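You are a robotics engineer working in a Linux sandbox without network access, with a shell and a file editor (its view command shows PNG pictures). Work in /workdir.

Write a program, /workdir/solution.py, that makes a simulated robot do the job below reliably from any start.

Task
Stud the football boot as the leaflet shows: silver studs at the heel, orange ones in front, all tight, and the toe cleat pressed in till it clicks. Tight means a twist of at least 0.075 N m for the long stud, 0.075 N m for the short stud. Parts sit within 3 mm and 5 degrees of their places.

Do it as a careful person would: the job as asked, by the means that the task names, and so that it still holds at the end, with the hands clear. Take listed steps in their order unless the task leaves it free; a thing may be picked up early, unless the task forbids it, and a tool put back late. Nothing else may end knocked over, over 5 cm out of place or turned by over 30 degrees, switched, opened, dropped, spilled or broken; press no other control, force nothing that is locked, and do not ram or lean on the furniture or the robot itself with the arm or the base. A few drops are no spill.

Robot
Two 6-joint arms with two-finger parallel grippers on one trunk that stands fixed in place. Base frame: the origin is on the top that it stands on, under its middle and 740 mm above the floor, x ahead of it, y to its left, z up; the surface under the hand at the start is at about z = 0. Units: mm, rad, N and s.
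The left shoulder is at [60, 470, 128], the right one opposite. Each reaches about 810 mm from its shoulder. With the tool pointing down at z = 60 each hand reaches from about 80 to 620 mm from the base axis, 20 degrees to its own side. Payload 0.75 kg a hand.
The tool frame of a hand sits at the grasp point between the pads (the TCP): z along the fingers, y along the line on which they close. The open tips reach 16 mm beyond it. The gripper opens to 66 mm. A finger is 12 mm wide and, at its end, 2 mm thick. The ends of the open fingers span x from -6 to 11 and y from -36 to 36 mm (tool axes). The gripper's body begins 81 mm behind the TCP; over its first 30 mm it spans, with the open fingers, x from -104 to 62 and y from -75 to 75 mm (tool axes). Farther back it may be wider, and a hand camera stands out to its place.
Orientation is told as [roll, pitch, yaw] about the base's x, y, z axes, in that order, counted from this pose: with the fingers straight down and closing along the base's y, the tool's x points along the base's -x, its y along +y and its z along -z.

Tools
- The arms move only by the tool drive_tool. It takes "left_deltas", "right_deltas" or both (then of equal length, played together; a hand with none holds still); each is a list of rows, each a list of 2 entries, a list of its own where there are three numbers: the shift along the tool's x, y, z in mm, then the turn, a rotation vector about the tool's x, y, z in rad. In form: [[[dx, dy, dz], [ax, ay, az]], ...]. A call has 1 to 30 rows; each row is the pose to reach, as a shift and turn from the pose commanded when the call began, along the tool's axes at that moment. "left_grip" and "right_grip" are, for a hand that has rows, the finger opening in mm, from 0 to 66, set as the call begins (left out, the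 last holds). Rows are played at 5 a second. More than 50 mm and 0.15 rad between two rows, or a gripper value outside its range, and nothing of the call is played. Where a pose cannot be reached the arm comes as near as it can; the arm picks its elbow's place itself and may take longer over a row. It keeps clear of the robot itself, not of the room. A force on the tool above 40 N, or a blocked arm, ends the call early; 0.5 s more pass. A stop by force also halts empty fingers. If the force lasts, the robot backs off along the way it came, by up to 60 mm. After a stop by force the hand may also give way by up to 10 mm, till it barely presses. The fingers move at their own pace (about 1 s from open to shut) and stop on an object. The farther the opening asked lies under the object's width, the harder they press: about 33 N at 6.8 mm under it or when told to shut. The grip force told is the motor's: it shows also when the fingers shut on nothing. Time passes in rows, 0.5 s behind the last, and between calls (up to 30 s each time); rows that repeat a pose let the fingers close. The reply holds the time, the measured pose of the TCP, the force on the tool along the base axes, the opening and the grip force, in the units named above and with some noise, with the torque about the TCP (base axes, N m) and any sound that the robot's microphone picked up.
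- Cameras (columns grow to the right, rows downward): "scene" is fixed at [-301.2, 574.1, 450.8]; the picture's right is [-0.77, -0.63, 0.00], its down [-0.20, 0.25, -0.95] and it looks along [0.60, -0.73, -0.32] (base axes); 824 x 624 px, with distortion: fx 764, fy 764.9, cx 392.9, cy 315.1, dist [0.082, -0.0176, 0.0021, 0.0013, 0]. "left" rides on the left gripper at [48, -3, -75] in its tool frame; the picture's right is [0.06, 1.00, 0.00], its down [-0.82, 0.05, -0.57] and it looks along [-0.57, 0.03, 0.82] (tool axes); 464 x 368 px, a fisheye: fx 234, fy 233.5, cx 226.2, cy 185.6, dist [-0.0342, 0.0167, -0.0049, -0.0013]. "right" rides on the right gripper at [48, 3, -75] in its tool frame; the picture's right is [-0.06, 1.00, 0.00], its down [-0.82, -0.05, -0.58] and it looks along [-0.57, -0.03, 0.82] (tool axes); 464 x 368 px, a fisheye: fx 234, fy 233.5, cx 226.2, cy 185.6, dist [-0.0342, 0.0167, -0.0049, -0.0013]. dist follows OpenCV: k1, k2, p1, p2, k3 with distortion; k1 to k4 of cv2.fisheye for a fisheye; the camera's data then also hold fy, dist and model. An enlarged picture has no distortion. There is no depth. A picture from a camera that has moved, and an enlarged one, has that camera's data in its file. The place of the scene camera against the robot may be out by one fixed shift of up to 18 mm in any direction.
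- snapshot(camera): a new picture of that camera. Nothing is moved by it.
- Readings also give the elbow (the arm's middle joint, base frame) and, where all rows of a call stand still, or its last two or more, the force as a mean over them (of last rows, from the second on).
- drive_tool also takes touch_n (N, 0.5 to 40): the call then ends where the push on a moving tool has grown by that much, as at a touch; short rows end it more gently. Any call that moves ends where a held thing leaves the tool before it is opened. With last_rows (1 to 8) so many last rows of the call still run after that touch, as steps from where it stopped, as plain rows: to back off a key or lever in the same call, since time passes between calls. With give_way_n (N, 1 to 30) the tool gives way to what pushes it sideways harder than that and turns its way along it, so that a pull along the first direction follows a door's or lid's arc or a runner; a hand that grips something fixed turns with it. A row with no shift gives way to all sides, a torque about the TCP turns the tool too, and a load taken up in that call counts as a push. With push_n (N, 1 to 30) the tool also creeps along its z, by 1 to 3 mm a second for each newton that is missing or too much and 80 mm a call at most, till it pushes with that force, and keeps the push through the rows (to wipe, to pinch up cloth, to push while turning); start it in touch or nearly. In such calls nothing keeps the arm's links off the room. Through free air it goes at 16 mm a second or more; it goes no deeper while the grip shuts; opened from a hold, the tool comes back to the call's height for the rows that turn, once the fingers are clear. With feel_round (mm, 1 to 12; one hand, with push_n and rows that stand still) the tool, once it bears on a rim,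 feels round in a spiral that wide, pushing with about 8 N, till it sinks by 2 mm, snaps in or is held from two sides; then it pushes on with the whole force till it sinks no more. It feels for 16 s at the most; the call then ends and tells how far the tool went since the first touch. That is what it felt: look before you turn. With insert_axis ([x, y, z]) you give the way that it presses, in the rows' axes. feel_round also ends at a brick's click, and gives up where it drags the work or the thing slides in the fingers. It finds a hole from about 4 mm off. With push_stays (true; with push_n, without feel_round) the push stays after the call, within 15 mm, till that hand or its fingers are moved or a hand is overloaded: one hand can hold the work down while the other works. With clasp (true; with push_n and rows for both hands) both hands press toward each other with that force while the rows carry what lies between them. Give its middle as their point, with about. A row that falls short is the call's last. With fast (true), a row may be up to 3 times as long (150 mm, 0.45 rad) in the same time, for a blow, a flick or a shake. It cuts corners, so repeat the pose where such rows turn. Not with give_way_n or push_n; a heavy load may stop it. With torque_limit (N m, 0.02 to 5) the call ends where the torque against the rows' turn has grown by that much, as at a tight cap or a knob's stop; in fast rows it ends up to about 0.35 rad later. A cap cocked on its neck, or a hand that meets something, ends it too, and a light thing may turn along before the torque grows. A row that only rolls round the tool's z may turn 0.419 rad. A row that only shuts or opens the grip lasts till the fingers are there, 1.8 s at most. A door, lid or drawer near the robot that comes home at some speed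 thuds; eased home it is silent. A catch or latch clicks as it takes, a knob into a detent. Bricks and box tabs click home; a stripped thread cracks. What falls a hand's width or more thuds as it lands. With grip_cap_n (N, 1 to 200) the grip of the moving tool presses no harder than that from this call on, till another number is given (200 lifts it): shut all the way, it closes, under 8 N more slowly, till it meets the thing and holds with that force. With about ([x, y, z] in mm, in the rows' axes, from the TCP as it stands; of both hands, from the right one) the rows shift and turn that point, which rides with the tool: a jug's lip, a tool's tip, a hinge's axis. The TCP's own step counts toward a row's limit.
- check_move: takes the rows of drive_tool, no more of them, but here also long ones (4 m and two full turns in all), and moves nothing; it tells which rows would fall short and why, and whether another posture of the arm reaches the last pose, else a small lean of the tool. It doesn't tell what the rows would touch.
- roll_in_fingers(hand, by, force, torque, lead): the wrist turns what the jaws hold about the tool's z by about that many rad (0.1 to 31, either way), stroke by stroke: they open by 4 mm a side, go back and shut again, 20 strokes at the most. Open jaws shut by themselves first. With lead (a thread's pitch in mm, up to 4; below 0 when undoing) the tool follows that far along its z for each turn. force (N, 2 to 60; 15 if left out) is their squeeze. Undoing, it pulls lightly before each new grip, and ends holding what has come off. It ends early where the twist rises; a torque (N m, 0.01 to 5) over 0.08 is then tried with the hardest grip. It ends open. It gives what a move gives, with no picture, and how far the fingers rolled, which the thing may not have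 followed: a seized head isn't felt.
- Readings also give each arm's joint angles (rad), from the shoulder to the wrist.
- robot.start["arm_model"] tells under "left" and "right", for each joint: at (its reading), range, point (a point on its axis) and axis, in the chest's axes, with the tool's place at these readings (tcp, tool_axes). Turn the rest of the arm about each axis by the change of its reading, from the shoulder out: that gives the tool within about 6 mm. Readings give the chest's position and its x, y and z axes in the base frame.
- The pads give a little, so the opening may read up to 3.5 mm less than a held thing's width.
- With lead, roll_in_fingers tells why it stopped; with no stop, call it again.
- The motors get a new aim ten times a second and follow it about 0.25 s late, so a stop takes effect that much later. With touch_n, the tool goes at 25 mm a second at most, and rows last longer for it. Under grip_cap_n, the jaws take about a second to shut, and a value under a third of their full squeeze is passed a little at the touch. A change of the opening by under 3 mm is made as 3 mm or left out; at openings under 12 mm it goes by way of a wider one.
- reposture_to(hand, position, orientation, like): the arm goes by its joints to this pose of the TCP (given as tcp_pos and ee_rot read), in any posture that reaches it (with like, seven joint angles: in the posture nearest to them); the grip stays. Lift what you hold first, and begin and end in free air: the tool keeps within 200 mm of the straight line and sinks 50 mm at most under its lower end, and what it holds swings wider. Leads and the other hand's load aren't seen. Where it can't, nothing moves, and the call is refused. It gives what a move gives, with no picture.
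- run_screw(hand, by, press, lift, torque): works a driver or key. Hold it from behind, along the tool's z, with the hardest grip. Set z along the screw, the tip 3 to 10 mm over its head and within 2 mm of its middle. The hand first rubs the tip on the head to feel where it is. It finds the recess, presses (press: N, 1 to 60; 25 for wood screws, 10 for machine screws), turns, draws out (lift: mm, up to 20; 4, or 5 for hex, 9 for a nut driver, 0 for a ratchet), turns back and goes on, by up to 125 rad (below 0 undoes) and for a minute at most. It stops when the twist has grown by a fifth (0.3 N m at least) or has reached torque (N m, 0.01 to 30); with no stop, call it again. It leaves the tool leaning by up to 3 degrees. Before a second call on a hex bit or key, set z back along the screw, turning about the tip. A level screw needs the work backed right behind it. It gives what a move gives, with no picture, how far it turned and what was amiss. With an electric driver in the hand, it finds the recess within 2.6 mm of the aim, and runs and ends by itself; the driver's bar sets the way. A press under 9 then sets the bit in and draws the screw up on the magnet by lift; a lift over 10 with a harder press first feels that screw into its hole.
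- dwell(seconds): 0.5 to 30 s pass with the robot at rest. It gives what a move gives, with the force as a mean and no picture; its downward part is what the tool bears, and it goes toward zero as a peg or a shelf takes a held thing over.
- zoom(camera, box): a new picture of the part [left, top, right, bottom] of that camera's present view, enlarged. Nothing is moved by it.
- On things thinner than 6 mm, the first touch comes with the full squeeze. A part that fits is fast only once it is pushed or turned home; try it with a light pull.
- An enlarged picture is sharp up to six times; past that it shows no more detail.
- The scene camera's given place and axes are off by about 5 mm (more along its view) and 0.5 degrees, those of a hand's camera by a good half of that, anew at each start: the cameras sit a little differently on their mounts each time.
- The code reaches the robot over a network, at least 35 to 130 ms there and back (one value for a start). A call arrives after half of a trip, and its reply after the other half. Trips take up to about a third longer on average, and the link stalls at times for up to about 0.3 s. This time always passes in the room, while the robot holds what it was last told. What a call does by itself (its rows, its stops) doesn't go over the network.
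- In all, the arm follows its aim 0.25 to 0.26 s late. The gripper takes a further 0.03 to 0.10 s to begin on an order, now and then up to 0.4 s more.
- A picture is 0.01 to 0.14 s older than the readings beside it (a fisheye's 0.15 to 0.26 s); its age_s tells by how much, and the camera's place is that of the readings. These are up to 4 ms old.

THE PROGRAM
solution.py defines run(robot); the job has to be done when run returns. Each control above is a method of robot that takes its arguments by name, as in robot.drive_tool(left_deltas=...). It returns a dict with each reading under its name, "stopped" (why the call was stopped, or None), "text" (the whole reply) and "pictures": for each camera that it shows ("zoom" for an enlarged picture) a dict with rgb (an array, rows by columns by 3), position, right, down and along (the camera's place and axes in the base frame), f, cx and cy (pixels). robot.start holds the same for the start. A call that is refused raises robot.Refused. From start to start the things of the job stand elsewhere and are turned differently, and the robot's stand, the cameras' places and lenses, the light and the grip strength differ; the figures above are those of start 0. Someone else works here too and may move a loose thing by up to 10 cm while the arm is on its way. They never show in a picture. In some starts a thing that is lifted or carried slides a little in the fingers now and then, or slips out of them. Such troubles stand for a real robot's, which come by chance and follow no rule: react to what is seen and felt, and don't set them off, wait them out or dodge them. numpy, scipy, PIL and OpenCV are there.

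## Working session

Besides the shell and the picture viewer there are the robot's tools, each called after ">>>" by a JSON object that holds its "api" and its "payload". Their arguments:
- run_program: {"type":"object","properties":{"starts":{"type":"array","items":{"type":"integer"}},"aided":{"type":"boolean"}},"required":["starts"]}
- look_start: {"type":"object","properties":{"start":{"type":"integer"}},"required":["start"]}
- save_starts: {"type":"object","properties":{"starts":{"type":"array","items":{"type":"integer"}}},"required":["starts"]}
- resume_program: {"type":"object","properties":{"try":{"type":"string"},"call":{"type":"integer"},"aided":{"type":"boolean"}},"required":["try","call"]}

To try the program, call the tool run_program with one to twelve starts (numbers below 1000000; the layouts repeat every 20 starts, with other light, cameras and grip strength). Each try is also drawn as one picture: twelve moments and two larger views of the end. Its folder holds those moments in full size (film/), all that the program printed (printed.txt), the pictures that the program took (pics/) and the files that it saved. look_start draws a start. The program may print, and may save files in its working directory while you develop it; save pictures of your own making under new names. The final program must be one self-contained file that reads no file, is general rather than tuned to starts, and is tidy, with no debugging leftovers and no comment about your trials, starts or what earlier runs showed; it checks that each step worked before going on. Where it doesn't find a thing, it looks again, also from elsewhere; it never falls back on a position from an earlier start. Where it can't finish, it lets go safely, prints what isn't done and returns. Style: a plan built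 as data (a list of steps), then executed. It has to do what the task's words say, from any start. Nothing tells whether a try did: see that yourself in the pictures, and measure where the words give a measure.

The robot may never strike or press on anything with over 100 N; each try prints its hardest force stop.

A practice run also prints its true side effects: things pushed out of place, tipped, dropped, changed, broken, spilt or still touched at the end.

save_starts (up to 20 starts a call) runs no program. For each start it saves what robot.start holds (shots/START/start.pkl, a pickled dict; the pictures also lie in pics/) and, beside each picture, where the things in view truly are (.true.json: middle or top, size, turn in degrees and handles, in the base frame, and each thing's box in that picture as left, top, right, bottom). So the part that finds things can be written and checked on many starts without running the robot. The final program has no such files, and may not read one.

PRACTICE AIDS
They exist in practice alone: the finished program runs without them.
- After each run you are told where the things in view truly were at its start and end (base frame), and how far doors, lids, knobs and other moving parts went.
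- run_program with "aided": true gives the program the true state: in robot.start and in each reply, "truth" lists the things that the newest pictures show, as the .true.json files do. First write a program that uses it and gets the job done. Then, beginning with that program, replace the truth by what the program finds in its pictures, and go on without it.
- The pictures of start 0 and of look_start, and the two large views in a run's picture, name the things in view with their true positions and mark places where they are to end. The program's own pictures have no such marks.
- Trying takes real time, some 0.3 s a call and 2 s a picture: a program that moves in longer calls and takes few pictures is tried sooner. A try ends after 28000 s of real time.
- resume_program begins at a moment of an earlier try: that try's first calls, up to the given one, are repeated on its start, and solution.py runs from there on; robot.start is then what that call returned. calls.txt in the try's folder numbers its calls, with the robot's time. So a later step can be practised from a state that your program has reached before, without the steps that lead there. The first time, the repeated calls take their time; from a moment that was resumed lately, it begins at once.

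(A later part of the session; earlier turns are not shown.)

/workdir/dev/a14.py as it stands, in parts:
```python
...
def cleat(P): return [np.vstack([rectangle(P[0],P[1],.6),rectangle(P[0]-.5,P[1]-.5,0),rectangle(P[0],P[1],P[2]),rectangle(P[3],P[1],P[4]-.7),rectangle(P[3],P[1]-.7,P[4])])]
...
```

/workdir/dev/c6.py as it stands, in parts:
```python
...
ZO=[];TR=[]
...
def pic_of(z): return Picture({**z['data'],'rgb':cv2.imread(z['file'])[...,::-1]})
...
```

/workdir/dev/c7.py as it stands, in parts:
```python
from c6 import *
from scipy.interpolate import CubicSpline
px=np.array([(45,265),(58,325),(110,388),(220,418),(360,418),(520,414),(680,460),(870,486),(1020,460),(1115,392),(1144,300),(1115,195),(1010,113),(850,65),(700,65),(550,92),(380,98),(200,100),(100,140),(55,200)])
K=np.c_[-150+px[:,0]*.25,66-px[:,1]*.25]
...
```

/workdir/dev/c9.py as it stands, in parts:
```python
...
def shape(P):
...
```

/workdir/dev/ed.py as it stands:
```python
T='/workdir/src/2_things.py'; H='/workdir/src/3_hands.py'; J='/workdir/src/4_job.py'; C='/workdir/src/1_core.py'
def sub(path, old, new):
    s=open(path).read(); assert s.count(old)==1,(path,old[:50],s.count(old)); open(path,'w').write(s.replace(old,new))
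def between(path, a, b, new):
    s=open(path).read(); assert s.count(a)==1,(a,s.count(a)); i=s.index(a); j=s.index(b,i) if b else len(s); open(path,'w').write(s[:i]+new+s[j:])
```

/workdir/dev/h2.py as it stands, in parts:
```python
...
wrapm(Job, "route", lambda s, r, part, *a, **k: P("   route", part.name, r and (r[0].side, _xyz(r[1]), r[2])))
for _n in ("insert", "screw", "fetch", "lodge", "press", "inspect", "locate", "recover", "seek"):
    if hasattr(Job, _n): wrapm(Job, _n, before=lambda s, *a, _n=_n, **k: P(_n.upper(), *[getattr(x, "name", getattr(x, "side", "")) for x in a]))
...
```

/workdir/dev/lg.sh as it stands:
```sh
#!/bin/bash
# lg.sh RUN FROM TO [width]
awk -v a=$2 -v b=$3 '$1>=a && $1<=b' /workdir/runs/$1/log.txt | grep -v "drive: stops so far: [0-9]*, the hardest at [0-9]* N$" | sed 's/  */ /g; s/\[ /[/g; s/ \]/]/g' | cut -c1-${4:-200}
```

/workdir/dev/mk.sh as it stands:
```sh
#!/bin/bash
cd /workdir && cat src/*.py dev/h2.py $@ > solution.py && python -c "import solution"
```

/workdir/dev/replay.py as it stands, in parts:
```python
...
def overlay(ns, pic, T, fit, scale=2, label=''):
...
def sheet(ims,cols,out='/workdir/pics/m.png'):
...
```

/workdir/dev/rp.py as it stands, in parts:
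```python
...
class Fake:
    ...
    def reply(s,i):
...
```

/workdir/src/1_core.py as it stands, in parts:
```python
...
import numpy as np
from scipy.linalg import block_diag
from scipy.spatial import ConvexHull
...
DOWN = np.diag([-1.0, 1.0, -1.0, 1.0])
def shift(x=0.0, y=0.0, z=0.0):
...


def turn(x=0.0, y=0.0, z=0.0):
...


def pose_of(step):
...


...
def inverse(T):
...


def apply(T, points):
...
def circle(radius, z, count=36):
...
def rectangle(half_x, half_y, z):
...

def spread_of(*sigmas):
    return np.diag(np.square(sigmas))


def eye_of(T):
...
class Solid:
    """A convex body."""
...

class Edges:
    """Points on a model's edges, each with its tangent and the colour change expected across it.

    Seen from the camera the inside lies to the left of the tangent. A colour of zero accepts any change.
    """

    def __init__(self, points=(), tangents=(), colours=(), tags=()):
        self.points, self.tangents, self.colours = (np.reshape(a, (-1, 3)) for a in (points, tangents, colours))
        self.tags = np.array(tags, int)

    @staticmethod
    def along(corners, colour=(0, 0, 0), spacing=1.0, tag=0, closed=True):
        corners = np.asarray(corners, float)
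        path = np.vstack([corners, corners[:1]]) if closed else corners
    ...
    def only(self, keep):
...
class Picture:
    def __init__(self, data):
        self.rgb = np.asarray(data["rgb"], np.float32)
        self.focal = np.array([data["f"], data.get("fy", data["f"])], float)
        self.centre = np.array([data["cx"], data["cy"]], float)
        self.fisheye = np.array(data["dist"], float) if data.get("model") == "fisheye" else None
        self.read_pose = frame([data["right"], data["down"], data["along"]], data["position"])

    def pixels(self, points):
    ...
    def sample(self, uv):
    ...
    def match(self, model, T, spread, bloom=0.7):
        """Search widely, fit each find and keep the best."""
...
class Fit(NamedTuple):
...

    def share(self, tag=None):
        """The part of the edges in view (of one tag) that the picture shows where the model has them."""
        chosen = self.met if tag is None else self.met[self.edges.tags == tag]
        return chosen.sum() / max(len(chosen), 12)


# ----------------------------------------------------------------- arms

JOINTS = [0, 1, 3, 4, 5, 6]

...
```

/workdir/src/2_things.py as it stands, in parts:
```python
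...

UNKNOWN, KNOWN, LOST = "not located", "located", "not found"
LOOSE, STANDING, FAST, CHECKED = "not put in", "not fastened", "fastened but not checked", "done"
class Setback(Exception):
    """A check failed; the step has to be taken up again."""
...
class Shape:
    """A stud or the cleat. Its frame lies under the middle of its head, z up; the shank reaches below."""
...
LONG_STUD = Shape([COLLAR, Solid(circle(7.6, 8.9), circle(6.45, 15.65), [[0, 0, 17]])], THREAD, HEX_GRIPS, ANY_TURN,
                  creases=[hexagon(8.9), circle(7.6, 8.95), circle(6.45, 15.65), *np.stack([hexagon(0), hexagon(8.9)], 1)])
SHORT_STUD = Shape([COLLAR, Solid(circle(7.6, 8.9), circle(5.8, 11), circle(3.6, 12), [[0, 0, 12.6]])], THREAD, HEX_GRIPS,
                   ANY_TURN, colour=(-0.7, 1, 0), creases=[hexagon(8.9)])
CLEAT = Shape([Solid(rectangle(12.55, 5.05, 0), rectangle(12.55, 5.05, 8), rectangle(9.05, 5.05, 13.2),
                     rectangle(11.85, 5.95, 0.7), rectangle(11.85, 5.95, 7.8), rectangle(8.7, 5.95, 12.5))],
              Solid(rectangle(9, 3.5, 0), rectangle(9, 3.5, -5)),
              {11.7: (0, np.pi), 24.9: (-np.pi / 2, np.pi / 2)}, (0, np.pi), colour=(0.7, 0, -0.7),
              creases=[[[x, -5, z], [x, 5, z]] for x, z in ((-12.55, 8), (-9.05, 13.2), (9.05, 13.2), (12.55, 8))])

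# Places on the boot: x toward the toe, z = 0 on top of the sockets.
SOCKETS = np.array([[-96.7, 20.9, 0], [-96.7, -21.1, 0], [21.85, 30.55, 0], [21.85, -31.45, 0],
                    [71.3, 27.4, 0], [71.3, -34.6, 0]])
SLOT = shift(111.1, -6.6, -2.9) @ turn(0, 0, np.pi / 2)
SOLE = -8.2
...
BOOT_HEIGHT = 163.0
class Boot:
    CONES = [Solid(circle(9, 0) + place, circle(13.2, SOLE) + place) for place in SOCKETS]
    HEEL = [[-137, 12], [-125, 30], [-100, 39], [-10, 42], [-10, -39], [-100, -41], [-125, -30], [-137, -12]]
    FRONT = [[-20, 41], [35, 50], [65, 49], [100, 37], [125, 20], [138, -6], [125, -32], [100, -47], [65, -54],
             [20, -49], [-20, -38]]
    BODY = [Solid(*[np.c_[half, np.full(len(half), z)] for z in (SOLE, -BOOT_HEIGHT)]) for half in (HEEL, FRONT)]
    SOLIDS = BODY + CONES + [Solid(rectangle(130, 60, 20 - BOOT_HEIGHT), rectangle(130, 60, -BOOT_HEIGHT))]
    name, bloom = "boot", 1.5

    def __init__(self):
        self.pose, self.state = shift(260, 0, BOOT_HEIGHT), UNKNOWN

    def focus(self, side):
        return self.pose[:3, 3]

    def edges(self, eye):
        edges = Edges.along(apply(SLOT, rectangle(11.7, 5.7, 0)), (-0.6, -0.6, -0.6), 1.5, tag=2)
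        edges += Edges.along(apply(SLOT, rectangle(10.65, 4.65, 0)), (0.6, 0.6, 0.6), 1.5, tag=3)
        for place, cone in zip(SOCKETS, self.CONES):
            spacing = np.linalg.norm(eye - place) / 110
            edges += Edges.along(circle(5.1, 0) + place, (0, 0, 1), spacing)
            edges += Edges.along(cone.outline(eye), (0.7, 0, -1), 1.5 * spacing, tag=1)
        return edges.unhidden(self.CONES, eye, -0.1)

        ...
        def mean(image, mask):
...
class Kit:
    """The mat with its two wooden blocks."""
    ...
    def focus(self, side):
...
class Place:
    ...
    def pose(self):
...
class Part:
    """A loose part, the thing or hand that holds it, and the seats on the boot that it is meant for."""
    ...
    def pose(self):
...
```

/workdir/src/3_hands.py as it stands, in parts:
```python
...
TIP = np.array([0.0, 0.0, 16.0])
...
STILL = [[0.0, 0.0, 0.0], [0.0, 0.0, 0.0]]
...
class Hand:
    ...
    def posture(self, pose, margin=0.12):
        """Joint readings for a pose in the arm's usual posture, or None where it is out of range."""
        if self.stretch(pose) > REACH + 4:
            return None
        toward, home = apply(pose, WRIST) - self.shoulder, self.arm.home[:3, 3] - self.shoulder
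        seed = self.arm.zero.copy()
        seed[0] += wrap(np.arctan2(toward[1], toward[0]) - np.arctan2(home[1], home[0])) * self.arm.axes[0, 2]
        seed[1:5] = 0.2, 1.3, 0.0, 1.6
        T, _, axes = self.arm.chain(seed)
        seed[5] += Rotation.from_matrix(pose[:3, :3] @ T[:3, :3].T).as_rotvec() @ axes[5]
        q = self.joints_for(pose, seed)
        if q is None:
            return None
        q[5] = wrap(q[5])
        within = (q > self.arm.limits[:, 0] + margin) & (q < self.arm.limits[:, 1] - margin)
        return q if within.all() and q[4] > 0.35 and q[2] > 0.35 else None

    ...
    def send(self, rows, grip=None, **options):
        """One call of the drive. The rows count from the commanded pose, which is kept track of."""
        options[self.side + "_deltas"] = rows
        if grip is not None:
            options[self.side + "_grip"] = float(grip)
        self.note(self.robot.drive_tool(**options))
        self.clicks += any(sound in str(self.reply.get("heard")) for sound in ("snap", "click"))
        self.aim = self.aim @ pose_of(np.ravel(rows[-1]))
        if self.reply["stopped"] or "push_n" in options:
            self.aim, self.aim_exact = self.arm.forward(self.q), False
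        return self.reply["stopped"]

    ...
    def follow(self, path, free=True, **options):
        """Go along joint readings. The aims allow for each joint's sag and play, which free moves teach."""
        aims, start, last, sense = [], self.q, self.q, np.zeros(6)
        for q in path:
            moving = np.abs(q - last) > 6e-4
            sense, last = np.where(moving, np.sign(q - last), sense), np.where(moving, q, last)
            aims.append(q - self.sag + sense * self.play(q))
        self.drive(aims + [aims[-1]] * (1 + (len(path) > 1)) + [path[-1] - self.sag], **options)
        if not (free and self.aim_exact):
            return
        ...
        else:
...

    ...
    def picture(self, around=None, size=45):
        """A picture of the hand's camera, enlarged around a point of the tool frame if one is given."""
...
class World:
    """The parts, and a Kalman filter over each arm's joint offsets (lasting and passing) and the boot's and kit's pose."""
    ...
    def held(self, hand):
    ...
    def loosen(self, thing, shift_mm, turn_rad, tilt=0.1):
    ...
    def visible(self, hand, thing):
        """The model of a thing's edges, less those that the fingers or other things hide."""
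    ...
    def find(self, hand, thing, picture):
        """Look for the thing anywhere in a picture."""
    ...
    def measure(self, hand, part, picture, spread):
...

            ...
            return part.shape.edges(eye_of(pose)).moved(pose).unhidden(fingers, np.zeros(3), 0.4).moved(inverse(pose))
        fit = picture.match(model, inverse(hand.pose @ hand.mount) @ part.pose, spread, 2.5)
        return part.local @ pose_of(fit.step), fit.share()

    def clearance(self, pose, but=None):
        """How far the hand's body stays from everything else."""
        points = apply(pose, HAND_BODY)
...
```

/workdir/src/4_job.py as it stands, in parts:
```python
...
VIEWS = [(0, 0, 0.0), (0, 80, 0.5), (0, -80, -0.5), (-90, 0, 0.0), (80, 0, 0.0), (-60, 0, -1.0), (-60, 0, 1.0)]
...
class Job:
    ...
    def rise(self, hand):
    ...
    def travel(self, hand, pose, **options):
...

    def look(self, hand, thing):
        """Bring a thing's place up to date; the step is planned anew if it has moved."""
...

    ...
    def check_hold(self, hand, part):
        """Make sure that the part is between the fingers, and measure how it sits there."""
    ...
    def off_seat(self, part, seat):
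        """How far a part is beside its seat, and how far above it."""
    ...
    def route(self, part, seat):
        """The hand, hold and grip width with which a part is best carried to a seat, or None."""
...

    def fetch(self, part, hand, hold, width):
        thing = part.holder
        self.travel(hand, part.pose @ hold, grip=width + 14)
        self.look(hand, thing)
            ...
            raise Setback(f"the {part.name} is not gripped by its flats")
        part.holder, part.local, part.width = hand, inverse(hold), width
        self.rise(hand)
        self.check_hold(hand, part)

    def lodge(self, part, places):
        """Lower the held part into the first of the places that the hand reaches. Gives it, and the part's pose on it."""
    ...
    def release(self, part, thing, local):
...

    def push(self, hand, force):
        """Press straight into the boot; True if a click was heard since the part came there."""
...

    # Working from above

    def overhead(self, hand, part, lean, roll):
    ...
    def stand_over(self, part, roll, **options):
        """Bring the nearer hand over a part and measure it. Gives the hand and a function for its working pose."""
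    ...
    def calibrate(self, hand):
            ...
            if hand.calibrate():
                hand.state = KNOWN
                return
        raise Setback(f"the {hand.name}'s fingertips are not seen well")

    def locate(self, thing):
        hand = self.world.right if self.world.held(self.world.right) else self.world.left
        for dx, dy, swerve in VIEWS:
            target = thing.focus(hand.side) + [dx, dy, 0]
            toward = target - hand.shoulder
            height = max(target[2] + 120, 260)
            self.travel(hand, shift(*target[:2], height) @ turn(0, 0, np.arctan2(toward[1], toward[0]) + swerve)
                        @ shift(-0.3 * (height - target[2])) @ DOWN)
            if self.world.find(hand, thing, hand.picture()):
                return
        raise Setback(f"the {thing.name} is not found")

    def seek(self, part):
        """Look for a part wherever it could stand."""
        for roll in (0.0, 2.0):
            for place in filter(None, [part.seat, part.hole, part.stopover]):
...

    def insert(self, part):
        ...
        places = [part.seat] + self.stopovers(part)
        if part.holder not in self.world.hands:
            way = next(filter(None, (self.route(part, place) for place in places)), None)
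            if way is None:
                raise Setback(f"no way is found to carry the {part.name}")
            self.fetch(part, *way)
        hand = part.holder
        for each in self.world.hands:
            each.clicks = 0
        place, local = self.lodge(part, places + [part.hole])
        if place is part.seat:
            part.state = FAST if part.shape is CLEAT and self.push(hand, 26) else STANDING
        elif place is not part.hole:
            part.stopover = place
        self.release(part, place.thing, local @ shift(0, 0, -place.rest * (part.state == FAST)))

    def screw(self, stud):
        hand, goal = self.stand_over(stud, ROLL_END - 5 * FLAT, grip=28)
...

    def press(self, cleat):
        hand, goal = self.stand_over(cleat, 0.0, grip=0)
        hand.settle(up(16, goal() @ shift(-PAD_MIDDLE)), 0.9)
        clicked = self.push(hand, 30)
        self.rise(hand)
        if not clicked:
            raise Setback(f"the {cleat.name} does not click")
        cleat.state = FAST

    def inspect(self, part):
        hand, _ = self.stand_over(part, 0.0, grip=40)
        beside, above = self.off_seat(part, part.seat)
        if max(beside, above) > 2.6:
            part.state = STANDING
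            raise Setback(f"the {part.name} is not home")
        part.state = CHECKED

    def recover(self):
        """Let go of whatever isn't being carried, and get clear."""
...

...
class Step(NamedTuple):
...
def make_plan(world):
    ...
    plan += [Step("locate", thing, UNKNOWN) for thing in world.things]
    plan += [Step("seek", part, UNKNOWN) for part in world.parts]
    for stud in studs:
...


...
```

```bash
cd /workdir && PYTHONPATH=dev python - <<'EOF'
from ed import *
sub(C,'from scipy.linalg import block_diag','from scipy.interpolate import CubicSpline\nfrom scipy.linalg import block_diag')
sub(C,'self.centre = np.array([data["cx"], data["cy"]], float)','self.centre = np.array([data["cx"], data["cy"]], float) - 0.5')
between(C,'    def share(self, tag=None):','\n\n# ----------------------------------------------------------------- arms','''    def share(self):
        """The part of the edges in view that the picture shows where the model has them."""
        missed = np.where(self.edges.tags == FAINT, 0.5, 1)[~self.met].sum()
        return self.met.sum() / max(self.met.sum() + missed, 12)
''')
sub(C,'class Edges:\n','FAINT = 9\n\n\nclass Edges:\n')
sub(C,'''    Seen from the camera the inside lies to the left of the tangent. A colour of zero accepts any change.
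''','''    Seen from the camera the inside lies to the left of the tangent. A colour of zero accepts any change.
    Edges of one kind share a tag; those tagged FAINT don't show before every background.
''')
sub(C,'''def spread_of(''','''def loop(knots, z):
    """A smooth closed curve through level points."""
    curve = CubicSpline(range(len(knots) + 1), knots + knots[:1], bc_type="periodic")(np.arange(0, len(knots), 0.125))
    return np.c_[curve, np.full(len(curve), z)]


def spread_of(''')
between(T,'CLEAT = Shape(','\n# Places on the boot','''CLEAT = Shape([Solid(rectangle(12.55, 5.05, 1), rectangle(12.55, 5.05, 9), rectangle(9.05, 5.05, 14.2),
                     rectangle(11.85, 5.95, 1.7), rectangle(11.85, 5.95, 8.8), rectangle(8.7, 5.95, 13.5))],
              Solid(rectangle(9, 3.5, 1), rectangle(9, 3.5, -5)),
              {11.7: (0, np.pi), 24.9: (-np.pi / 2, np.pi / 2)}, (0, np.pi), colour=(0.7, 0, -0.7),
              creases=[[[x, -5, z], [x, 5, z]] for x, z in ((-12.55, 9), (-9.05, 14.2), (9.05, 14.2), (12.55, 9))])
''')
between(T,'    HEEL = [[-137','    SOLIDS = BODY','''    WELT = loop([[-138.6, -0.2], [-136.2, -15.5], [-123, -31.9], [-95.1, -39.1], [-60, -38.7], [-20, -37.8], [20.1, -48.8],
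                 [67.5, -54.5], [104.6, -47.9], [128.3, -31.6], [137.3, -9], [128.3, 17], [102, 36.7], [62.4, 49], [25, 49.7],
                 [-12.5, 43.4], [-55, 39.8], [-99.9, 40.2], [-124.6, 30.6], [-136.1, 15.9]], -13.75)
    BODY = [Solid(*[half[::4] * [1, 1, 0] + [0, 0, z] for z in (SOLE, -BOOT_HEIGHT)])
            for half in (WELT[WELT[:, 0] < -5], WELT[WELT[:, 0] > -25])]
''')
sub(T,'''        edges = Edges.along(apply(SLOT, rectangle(11.7, 5.7, 0)), (-0.6, -0.6, -0.6), 1.5, tag=2)
''','''        welt = Edges.along(self.WELT, (-0.6, -0.6, -0.6), 3.0, tag=FAINT)
        toward = eye - welt.points
        inward = np.cross(welt.tangents, toward)[:, 2] / toward[:, 2]
        edges = welt.only((inward > -0.05) & (inward < 0.9) & (np.linalg.norm(toward, axis=1) < 200))
        edges += Edges.along(apply(SLOT, rectangle(11.7, 5.7, 0)), (-0.6, -0.6, -0.6), 1.5, tag=2)
''')
sub(H,'''+ [path[-1] - self.sag], **options)''','''+ [path[-1] - self.sag] * 3, **options)''')
sub(H,'q[4] > 0.35 and q[2] > 0.35 else','q[4] > 0.35 and 0.35 < q[2] < 2.6 else')
sub(H,'''        if self.reply["stopped"] or "push_n" in options:''','''        if self.reply["stopped"] or "push_n" in options or "out of reach" in self.reply["text"]:''')
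sub(H,'''        fit = picture.match(model, inverse(hand.pose @ hand.mount) @ part.pose, spread, 2.5)
        return part.local @ pose_of(fit.step), fit.share()
''','''        T = inverse(hand.pose @ hand.mount) @ part.pose
        fit = picture.match(model, T, spread, 2.5)
        body = np.median(picture.sample(picture.pixels(apply(T @ pose_of(fit.step), circle(3, 12)))[None])[0], 0)
        coloured = body @ part.shape.colour <= -0.05 * body.sum() * any(part.shape.colour)
        return part.local @ pose_of(fit.step), fit.share() * coloured
''')
EOF
cat > dev/c13.py <<'EOF'
from c6 import *
import collections
# body colour of every measure
R=collections.defaultdict(list)
for z in ZO:
    if z['name']=='silver stud': continue
    sh=CLEAT if 'cleat' in z['name'] else SHORT_STUD
    p=pic_of(z); T=z['cam']@z['holder_pose']@z['res']
    body=np.median(p.sample(p.pixels(apply(T,circle(3,12)))[None])[0],0)
    R[z['run'][-3:],z['name'][:3]].append((body@sh.colour/body.sum(),z['share'],z['i'],body))
for k,v in sorted(R.items()):
    v=sorted([x for x in v if x[1]>.6],key=lambda x:-x[0]); print(k,len(v),'median %.2f'%v[len(v)//2][0],[('%.2f'%x[0],x[2],x[3].tolist()) for x in v[:2]])
EOF
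cd dev; python c13.py; python b3.py | cut -c1-210
```

```text
('100', 'ora') 64 median -0.15 [('-0.10', 582, [206.7041015625, 106.359375, 66.59375]), ('-0.11', 406, [68.154296875, 34.2548828125, 17.49658203125])]
('100', 'toe') 7 median -0.29 [('0.04', 683, [50.560546875, 50.2294921875, 42.89697265625]), ('-0.17', 732, [75.4140625, 100.154296875, 158.529296875])]
('102', 'ora') 65 median -0.16 [('-0.11', 461, [208.5625, 103.880859375, 63.36572265625]), ('-0.11', 547, [160.5966796875, 79.314453125, 50.77294921875])]
('102', 'toe') 6 median -0.29 [('-0.27', 736, [43.65625, 84.875, 153.12060546875]), ('-0.28', 656, [42.736328125, 86.6455078125, 156.03125])]
('103', 'ora') 64 median -0.15 [('-0.11', 364, [171.9541015625, 86.640625, 52.650390625]), ('-0.11', 636, [164.099609375, 82.16552734375, 51.71484375])]
('103', 'toe') 6 median -0.28 [('-0.21', 723, [45.1376953125, 68.76953125, 112.49609375]), ('-0.21', 675, [33.1806640625, 50.37255859375, 84.763671875])]
('105', 'ora') 50 median -0.16 [('-0.10', 251, [217.72265625, 112.74658203125, 68.84765625]), ('-0.10', 354, [203.2060546875, 104.34375, 66.044921875])]
('107', 'ora') 69 median -0.16 [('-0.11', 373, [212.96484375, 105.611328125, 62.9169921875]), ('-0.12', 251, [219.50048828125, 108.0986328125, 66.650390625])]
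('107', 'toe') 6 median -0.17 [('0.10', 720, [27.2880859375, 24.306640625, 17.28466796875]), ('-0.15', 710, [70.873046875, 91.09375, 134.65625])]
('111', 'ora') 64 median -0.14 [('-0.09', 331, [229.90673828125, 121.998046875, 79.99609375]), ('-0.09', 336, [248.0625, 130.78369140625, 85.4375])]
('111', 'toe') 6 median -0.28 [('-0.20', 718, [35.25830078125, 52.998046875, 86.21923828125]), ('-0.22', 665, [13.52001953125, 23.626953125, 36.927734375])]
('112', 'ora') 65 median -0.11 [('-0.07', 553, [162.2900390625, 91.4716796875, 71.765625]), ('-0.08', 249, [188.515625, 104.88671875, 61.71484375])]
('112', 'toe') 7 median -0.29 [('-0.22', 729, [67.13671875, 106.3984375, 177.6826171875]), ('-0.25', 671, [40.921875, 67.3056640625, 121.3681640625])]
('113', 'ora') 64 median -0.16 [('-0.09', 341, [212.5625, 112.06640625, 72.68505859375]), ('-0.09', 237, [226.8544921875, 118.8984375, 76.91357421875])]
('113', 'toe') 12 median -0.19 [('0.04', 721, [43.59912109375, 42.0205078125, 36.986328125]), ('-0.12', 711, [42.29638671875, 51.546875, 71.14794921875])]
('114', 'ora') 60 median -0.16 [('-0.10', 574, [56.47119140625, 29.5986328125, 16.29150390625]), ('-0.10', 484, [213.013671875, 109.50390625, 70.125])]
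('114', 'toe') 58 median -0.29 [('-0.17', 685, [78.01904296875, 102.3056640625, 159.1611328125]), ('-0.19', 696, [74.4609375, 105.78125, 171.85693359375])]
('116', 'ora') 64 median -0.16 [('-0.09', 795, [144.416015625, 77.94140625, 43.1103515625]), ('-0.10', 581, [202.6982421875, 105.33984375, 70.79833984375])]
('116', 'toe') 25 median -0.19 [('0.03', 851, [35.98046875, 33.89111328125, 32.1240234375]), ('-0.00', 815, [30.8603515625, 31.6572265625, 31.302734375])]
('117', 'ora') 64 median -0.14 [('-0.10', 586, [131.859375, 67.6884765625, 42.30078125]), ('-0.11', 566, [204.9658203125, 103.328125, 67.50390625])]
('117', 'toe') 6 median -0.28 [('-0.23', 709, [10.1875, 18.9375, 29.90625]), ('-0.24', 698, [10.05078125, 18.93896484375, 30.943359375])]
('118', 'ora') 66 median -0.14 [('-0.09', 490, [249.65771484375, 131.2548828125, 82.0615234375]), ('-0.10', 424, [254.50244140625, 131.4501953125, 72.373046875])]
('118', 'toe') 6 median -0.26 [('-0.17', 798, [83.2744140625, 113.73388671875, 176.421875]), ('-0.20', 745, [19.71923828125, 29.78955078125, 46.5390625])]
('119', 'ora') 61 median -0.15 [('-0.10', 238, [222.09375, 114.125, 68.72265625]), ('-0.10', 256, [228.69287109375, 116.40625, 72.38232421875])]
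('119', 'toe') 60 median -0.16 [('-0.08', 923, [59.44775390625, 64.30859375, 83.95068359375]), ('-0.08', 926, [57.43359375, 62.6953125, 81.5546875])]
('125', 'ora') 69 median -0.17 [('-0.10', 253, [195.09375, 101.28125, 61.890625]), ('-0.10', 250, [217.20703125, 111.6884765625, 69.171875])]
('125', 'toe') 14 median -0.23 [('-0.14', 794, [56.0654296875, 70.23828125, 101.90478515625]), ('-0.21', 704, [13.109375, 21.060546875, 32.703125])]
 0 l -0 w16 c26/32 | l -0 w16 c26/23 | r -0 w16 c18/32 | r -0 w16 c22/25 | r-15 w16 c14/28 | r-15 w16 c18/22 | r -0 w12 c26/16 4.5s
 1 l -0 w16 c18/32 | l -0 w16 c25/23 | r -0 w16 c18/32 | r -0 w16 c22/29 | r -0 w16 c16/25 | r -0 w16 c26/23 | r -0 w12 c20/16 2.8s
 2 l-28 w16 c14/25 | l-28 w16 c19/23 | r+15 w16 c22/29 | r +8 w16 c25/23 | r -0 w16 c26/25 | r -0 w16 c26/23 | r -0 w12 c26/16 3.6s
 3 l-22 w16 c21/26 | l-15 w16 c22/23 | r -0 w16 c18/32 | r -0 w16 c22/29 | r -0 w16 c26/26 | r -0 w16 c26/23 | r -0 w12 c26/16 3.1s
 4 l-15 w16 c14/28 | l -8 w16 c18/24 | r -0 w16 c18/32 | r -0 w16 c22/29 | r -0 w16 c22/25 | r -0 w16 c22/23 | r -0 w12 c26/16 3.0s
 5 l-15 w16 c14/28 | l-22 w16 c21/26 | r-28 w16 c17/24 | r-22 w16 c21/22 | r-15 w16 c23/28 | r -8 w16 c25/21 | r -0 w12 c26/30 > l -0 w12 c27/16 3.1s
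 6 l-22 w16 c21/26 | l-15 w16 c23/26 | r -0 w16 c18/32 | r -0 w16 c22/25 | r -0 w16 c26/24 | r -0 w16 c26/23 | r -0 w12 c26/16 2.6s
 7 l-22 w16 c21/26 | l-15 w16 c23/26 | r-15 w16 c22/28 | r -0 w16 c22/23 | r -0 w16 c18/24 | r -0 w16 c21/23 | r-15 w25 c23/12 2.8s
 8 l -0 w16 c26/32 | l -0 w16 c26/23 | r-15 w16 c17/28 | r-15 w16 c23/24 | r -0 w16 c26/23 | r -0 w16 c26/23 | r-15 w12 c23/12 2.5s
 9 l -0 w16 c26/32 | l -0 w16 c26/23 | r -8 w16 c18/30 | r -0 w16 c26/23 | r-28 w16 c10/25 | r-28 w16 c19/25 | r -0 w25 c26/16 3.2s
10 l-28 w16 c19/24 | l-22 w16 c21/22 | r -8 w16 c16/30 | r -8 w16 c25/25 | r -0 w16 c18/23 | r -0 w16 c26/23 | r+22 w25 c23/13 2.6s
11 r-33 w16 c17/25 | l-22 w16 c21/26 | r -0 w16 c18/32 | r -0 w16 c22/26 | r -0 w16 c18/29 | r -0 w16 c26/23 | r -0 w12 c23/16 2.6s
12 l -0 w16 c26/32 | l -0 w16 c26/23 | r-28 w16 c17/24 | r+15 w16 c24/27 | r-15 w16 c23/26 | r +8 w16 c26/25 | r -0 w12 c26/16 2.5s
13 l-22 w16 c14/26 | l-22 w16 c21/22 | r-33 w16 c17/22 | r-33 w16 c17/23 | r-22 w16 c20/26 | r-22 w16 c21/26 | r-15 w25 c23/11 > l -0 w12 c27/16 4.0s
14 l -0 w16 c24/32 | l -0 w16 c24/23 | r-22 w16 c21/26 | r-15 w16 c23/24 | r -8 w16 c25/30 | r -0 w16 c26/23 | r-15 w12 c23/12 3.0s
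15 l -0 w16 c24/32 | l -0 w16 c26/23 | r-15 w16 c17/28 | r-15 w16 c23/25 | r -0 w16 c26/27 | r -0 w16 c26/23 | r -8 w12 c25/14 2.5s
16 l-15 w16 c23/28 | l -8 w16 c25/24 | r-15 w16 c17/28 | r-15 w16 c23/25 | r -8 w16 c25/24 | r -0 w16 c26/23 | r+22 w25 c23/12 2.7s
17 l-15 w16 c23/28 | l -8 w16 c25/21 | r -0 w16 c18/32 | r -0 w16 c22/26 | r -0 w16 c26/29 | r -0 w16 c26/23 | r -0 w12 c26/16 2.6s
18 l-28 w16 c19/24 | l-22 w16 c21/22 | r -0 w16 c18/32 | r -0 w16 c22/24 | r -0 w16 c26/24 | r -0 w16 c24/23 | r -0 w12 c26/16 2.6s
19 l -8 w16 c16/30 | l -0 w16 c26/23 | r-28 w16 c17/24 | r-22 w16 c21/24 | r+15 w16 c22/28 | r +8 w16 c26/25 | r -8 w12 c25/14 3.1s
```

```bash
cd /workdir/dev && cat > c13.py <<'EOF'
from c6 import *
import collections
R=collections.defaultdict(list)
for z in ZO:
    if z['name']=='silver stud': continue
    sh=CLEAT if 'cleat' in z['name'] else SHORT_STUD
    p=pic_of(z); T=z['cam']@z['holder_pose']@z['res']
    P=sh.edges(eye_of(T)).points
    rgb=p.sample(p.pixels(apply(T,0.8*P+0.2*P.mean(0)))[None])[0]; t=rgb@sh.colour/(rgb.sum(1)+1)
    R[z['name'][:3]].append((np.mean(t<-0.05),np.median(t),z['share'],z['run'][-3:],z['i']))
for k,v in sorted(R.items()):
    v=sorted([x for x in v if x[2]>.5]); print(k,len(v),'median %.2f'%v[len(v)//2][0],['%.2f %.2f sh%.2f %s:%d'%x for x in v[:9]])
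EOF
python c13.py
```

```text
ora 889 median 1.00 ['0.85 -0.14 sh1.00 113:762', '0.86 -0.16 sh0.98 116:492', '0.86 -0.14 sh1.00 116:789', '0.87 -0.11 sh1.00 112:723', '0.87 -0.13 sh0.98 112:536', '0.88 -0.11 sh0.99 112:711', '0.88 -0.10 sh0.96 112:553', '0.89 -0.13 sh0.98 116:588', '0.89 -0.12 sh1.00 112:705']
toe 223 median 1.00 ['0.00 0.08 sh0.58 107:732', '0.00 0.08 sh0.58 107:732', '0.00 0.08 sh0.90 107:720', '0.44 0.03 sh0.81 113:721', '0.56 -0.20 sh0.92 116:851', '0.57 -0.21 sh0.94 116:815', '0.58 -0.26 sh0.91 116:759', '0.58 -0.21 sh0.90 116:935', '0.58 -0.20 sh0.90 116:918']
```

```bash
cd /workdir && PYTHONPATH=dev python - <<'EOF'
from ed import *
between(H,'        body = np.median(picture','\n    def clearance','''        body = picture.sample(picture.pixels(apply(T @ pose_of(fit.step), 0.8 * fit.edges.points + [0, 0, 1.5]))[None])[0]
        coloured = body @ part.shape.colour <= -0.05 * body.sum(1) * any(part.shape.colour)
        return part.local @ pose_of(fit.step), fit.share() * (coloured.mean() > 0.25)
''')
sub(H,'''        fit = picture.match(model, T, spread, 2.5)
''','''        fit = picture.match(model, T, spread, 2.5)
        if not len(fit.edges):
            return part.local, 0.0
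''')
between(J,'    def fetch(self, part','        self.travel(hand, part.pose @ hold','''    def take(self, part, places):
        """Grip a part in a way that lets the hand carry it to the first of the places that it can."""
        way = next(filter(None, (self.route(part, place) for place in places)), None)
        if way is None:
            raise Setback(f"no way is found to carry the {part.name}")
        (hand, hold, width), thing = way, part.holder
''')
sub(J,'''        part.holder, part.local, part.width = hand, inverse(hold), width
        self.rise(hand)
        self.check_hold(hand, part)
''','''        part.holder, part.local, part.width = hand, inverse(hold), width
''')
between(J,'    def push(self, hand, force):','\n    # Working from above','''    def push(self, hand, force, **options):
        """Press straight into the boot and ease off. True if a click was heard since the part came there."""
        axis = (-hand.pose[:3, :3].T @ self.boot.pose[:3, 2]).tolist()
        hand.send([STILL] * 14, push_n=force, insert_axis=axis, **options)
        hand.send([STILL] * 6, push_n=2, insert_axis=axis)
        self.world.loosen(self.boot, 2, 0.01)
        return any(each.clicks for each in self.world.hands)
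''')
between(J,'''        if part.holder not in self.world.hands:
            way = next(''','    def screw(self','''        if part.holder not in self.world.hands:
            self.take(part, places)
            self.rise(part.holder)
            self.check_hold(part.holder, part)
        for hand in self.world.hands:
            hand.clicks = 0
        place, local = self.lodge(part, places + [part.hole])
        if place is part.seat:
            part.state = STANDING
        elif place is not part.hole:
            part.stopover = place
        if not (part.shape is CLEAT and place is part.seat):
            self.release(part, place.thing, local)

''')
between(J,'    def press(self, cleat):','    def recover(self','''    def press(self, cleat):
        if cleat.holder not in self.world.hands:
            self.take(cleat, [cleat.seat])
        cleat.state = LOOSE
        if not (self.push(cleat.holder, 26) or self.push(cleat.holder, 30, feel_round=3)):
            raise Setback(f"the {cleat.name} does not click")
        cleat.state = FAST
        self.release(cleat, self.boot, cleat.seat.local)

    def inspect(self, part):
        home = part.local
        self.stand_over(part, 0.0, grip=40)
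        if max(self.off_seat(part, part.seat)) > 2.6:
            part.state = STANDING
            raise Setback(f"the {part.name} is not home")
        part.local, part.state = home, CHECKED

''')
EOF
sed -i 's/"fetch", "lodge"/"take", "lodge"/' dev/h2.py
cat > dev/c14.py <<'EOF'
from c6 import *
import types
SH={'silver stud':LONG_STUD,'orange stud':SHORT_STUD,'toe cleat':CLEAT}
def redo(t):
    boot=Boot(); hand=types.SimpleNamespace(mount=t['mount'],gap=t['gap'],pose=np.eye(4)); w=World.__new__(World); w.boot=boot; w.kit=Kit(); w.parts=[]
    for name,holder,local,state in t['parts']:
        if holder=='boot' or holder==t['side']+' hand':
            p=Part.__new__(Part); p.shape=SH[name]; p.holder=boot if holder=='boot' else hand; p.local=local@shift(0,0,-1*(name=='toe cleat' and False)); p.state=state; w.parts.append(p)
    return pic_of(t).match(w.visible(hand,boot),t['T0'],t['S0'],boot.bloom)
if __name__=='__main__':
    rng=np.random.default_rng(1)
    few=[t for t in TR if t['n']<60]; rest=[TR[i] for i in rng.choice(len(TR),150,replace=False)]
    for nm,L in(('few',few[:150]),('rest',rest)):
        R=[]
        for t in L:
            f=redo(t); T=t['T0']@pose_of(f.step); p=apply(inverse(t['T']),apply(inverse(t['mount']),TIP))
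            R.append([t['n'],f.met.sum(),t['share'],f.share(),np.linalg.norm(apply(T,p)-apply(t['T'],p))])
            if f.share()<.65 or f.met.sum()<20 or R[-1][-1]>1.8: print(t['run'],t['i'],t['ok'],np.array(R[-1]))
        print(nm,len(R)); print(np.percentile(R,[2,10,50,90,98],axis=0))
EOF
cd dev && time python c14.py
```

```text
022_start116 59 True [46.   97.    0.62  0.83 14.31]
022_start116 61 False [17.   32.    0.34  0.35  0.88]
022_start116 61 True [51.   78.    0.98  0.81  2.18]
022_start118 32 False [ 7.   32.    0.58  0.88  5.91]
022_start118 32 False [ 6.   32.    0.5   0.85  6.  ]
022_start118 38 False [ 0.   30.    0.    0.87  4.74]
022_start118 38 False [ 6.   30.    0.5   0.87  5.06]
022_start118 44 False [ 6.   28.    0.5   0.85  5.08]
022_start118 44 False [ 6.   28.    0.5   0.85  5.35]
022_start118 50 False [ 6.   28.    0.5   0.84  6.12]
022_start118 50 False [ 6.   28.    0.5   0.84  6.14]
022_start118 56 False [ 0.   29.    0.    0.87  5.02]
022_start118 56 False [ 0.   29.    0.    0.88  5.32]
few 93
[[  0.    28.     0.     0.7    0.34]
 [  9.    32.     0.52   0.74   0.37]
 [ 46.    86.     0.94   0.87   0.59]
 [ 57.   115.8    1.     0.95   4.96]
 [ 59.   129.64   1.     0.97   6.12]]
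022_start116 59 True [46.   97.    0.62  0.83 14.31]
022_start118 32 False [ 6.   32.    0.5   0.85  6.  ]
rest 150
[[ 35.78  68.9    0.65   0.72   0.23]
 [ 71.6  101.6    0.82   0.83   0.31]
 [227.5  278.5    0.92   0.9    0.39]
 [329.6  394.4    0.97   0.95   0.58]
 [391.36 458.24   1.     0.97   0.91]]
real	0m38.121s
user	0m43.653s
sys	0m0.362s
```

```bash
cd /workdir/dev && python - <<'EOF'
from c14 import *
ims=[]
for run,i in (('116',57),('116',59),('116',61),('118',32),('118',38),('107',709),('116',747),('118',30)):
    L=[t for t in TR if t['run'].endswith(run) and t['i']==i]
    if not L: continue
    t=L[-1]; f=redo(t); ims.append(overlay(ns,pic_of(t),t['T0'],f,1,'%s:%d %.2f'%(run,i,f.share()))); print(run,i,f.step,np.sqrt(np.diag(t['S0'])),np.sqrt(np.diag(f.spread)))
sheet(ims,4)
EOF
cd ..; dev/lg.sh 022_start116 48 66 170 | grep -v trim
```

```text
116 59 [-10.67  12.08   3.02   0.07  -0.01  -0.09] [14.35 14.8  17.4   0.05  0.05  0.05] [0.29 0.24 0.45 0.01 0.01 0.  ]
116 61 [ 0.41  6.22 -7.84  0.02 -0.01 -0.05] [6.35 6.37 3.72 0.02 0.02 0.04] [0.28 0.34 0.52 0.01 0.01 0.  ]
118 32 [-2.11 -3.97 -2.41 -0.01  0.    0.01] [7.65 7.28 6.09 0.02 0.02 0.04] [0.48 1.26 2.   0.01 0.01 0.01]
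118 38 [-1.88 -3.91 -2.66 -0.01 -0.    0.  ] [7.47 7.39 5.75 0.02 0.02 0.04] [0.67 1.26 2.12 0.01 0.01 0.01]
107 709 [-1.4  -0.23 -0.62 -0.    0.01  0.  ] [0.81 0.8  1.45 0.01 0.01 0.  ] [0.26 0.19 0.39 0.01 0.01 0.  ]
116 747 [-0.47 -0.48  1.13 -0.    0.    0.  ] [0.98 0.87 1.65 0.01 0.01 0.  ] [0.25 0.14 0.36 0.01 0.   0.  ]
 49 60.3 settle l [-0.04 -0.05 0.81]
 50 60.3 track l boot True share 1.00 n 46 step [0.11 -0.1 0.41] pose [232.62 10.45 163.2 46.14 0.3]
 50 60.3 off_seat [0.16 10.37]
 52 62.1 track l boot True share 1.00 n 46 step [0.15 -0.46 0.] pose [232.71 10.37 163.19 46.13 0.26]
 53 62.1 measure silver stud share 0.93 step [-0.83 -0.01 0.22 -0.06 -0.05 -1.2] local [0.08 0.07 18.08 1.06 15.22] in tool [0.08 0.07 18.08] []
 53 62.1 off_seat [0.45 5.09]
 54 63.5 grip (28.0,) q7 -2.62 F [2.2, -8.1, 4.6] T [0.14, 0.0, 0.02] gap 27.80 0.10
 55 65.5 SCREW silver stud
 59 81.6 track r boot True share 0.62 n 74 step [-12.27 6.06 11.85] pose [227.11 7.85 163.31 45.24 0.31]
 61 84.0 track r boot False share 0.34 n 50 step [-2.3 -0.87 1.61] pose [227.11 7.85 163.31 45.24 0.31]
 61 84.0 track r boot True share 0.98 n 52 step [1.3 6.26 -8.08] pose [222.36 13.73 162.55 42.5 0.33]
 62 84.0 measure silver stud share 0.95 step [1.25 -0.55 -2.52 -1.11 1.46 -1.41] local [-98.06 -21.25 2.48 -151.43 1.84] in tool [-5.63 -8.46 51.4] []
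 62 84.0 off_seat [1.37 2.48]
 65 88.8 settle r [-0.59 -0.23 0.02]
 66 90.6 grip (10,) q7 -2.00 F [0.9, -5.1, 0.1] T [0.13, 0.07, 0.03] gap 14.90 33.40
```

View /workdir/pics/m.png

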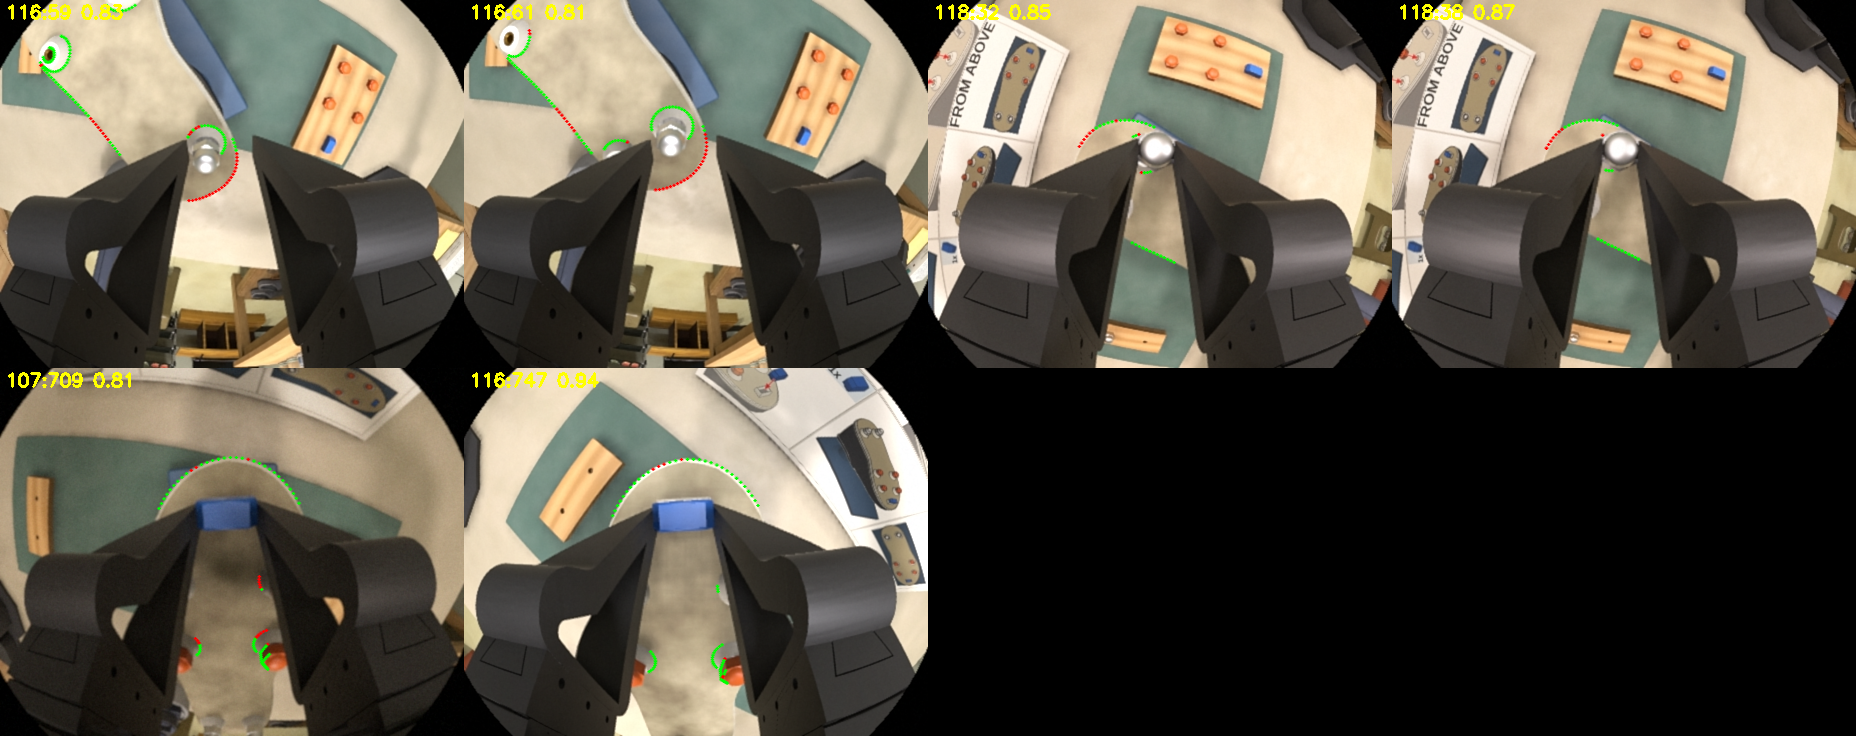

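```bash
cd /workdir && PYTHONPATH=dev python - <<'EOF'
from ed import *
sub(T,'UNKNOWN, KNOWN, LOST = "not located", "located", "not found"','UNKNOWN, CALIBRATED, KNOWN, LOST = "not located", "calibrated", "located", "not found"')
sub(J,'''                hand.state = KNOWN
                return
''','''                hand.state = CALIBRATED
                return
''')
between(J,'    def locate(self, thing):','    def seek(self','''    def locate(self, thing):
        hand = self.world.right if self.world.held(self.world.right) else self.world.left
        for view in VIEWS:
            self.overlook(hand, thing, *view)
            if self.world.find(hand, thing, hand.picture()):
                return
        raise Setback(f"the {thing.name} is not found")

    def align(self, hand):
        """Learn the arm's offsets from where all of the boot is in view."""
        self.overlook(hand, self.boot, *VIEWS[0])
        self.look(hand, self.boot)
        hand.state = KNOWN

''')
sub(J,'''    def look(self, hand, thing):''','''    def overlook(self, hand, thing, dx, dy, swerve):
        target = thing.focus(hand.side) + [dx, dy, 0]
        toward = target - hand.shoulder
        height = max(target[2] + 120, 260)
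        self.travel(hand, shift(*target[:2], height) @ turn(0, 0, np.arctan2(toward[1], toward[0]) + swerve)
                    @ shift(-0.3 * (height - target[2])) @ DOWN)

    def look(self, hand, thing):''')
sub(J,'''    plan += [Step("seek", part''','''    plan += [Step("align", hand, CALIBRATED) for hand in reversed(world.hands)]
    plan += [Step("seek", part''')
EOF
cat > dev/m_cleat.py <<'EOF'
_mp = make_plan
def make_plan(world):
    return [s for s in _mp(world) if "stud" not in s.subject.name]
EOF
sed -i 's/"locate", "recover"/"locate", "align", "recover"/' dev/h2.py; dev/mk.sh dev/m_cleat.py
```

```text
(no output)
```

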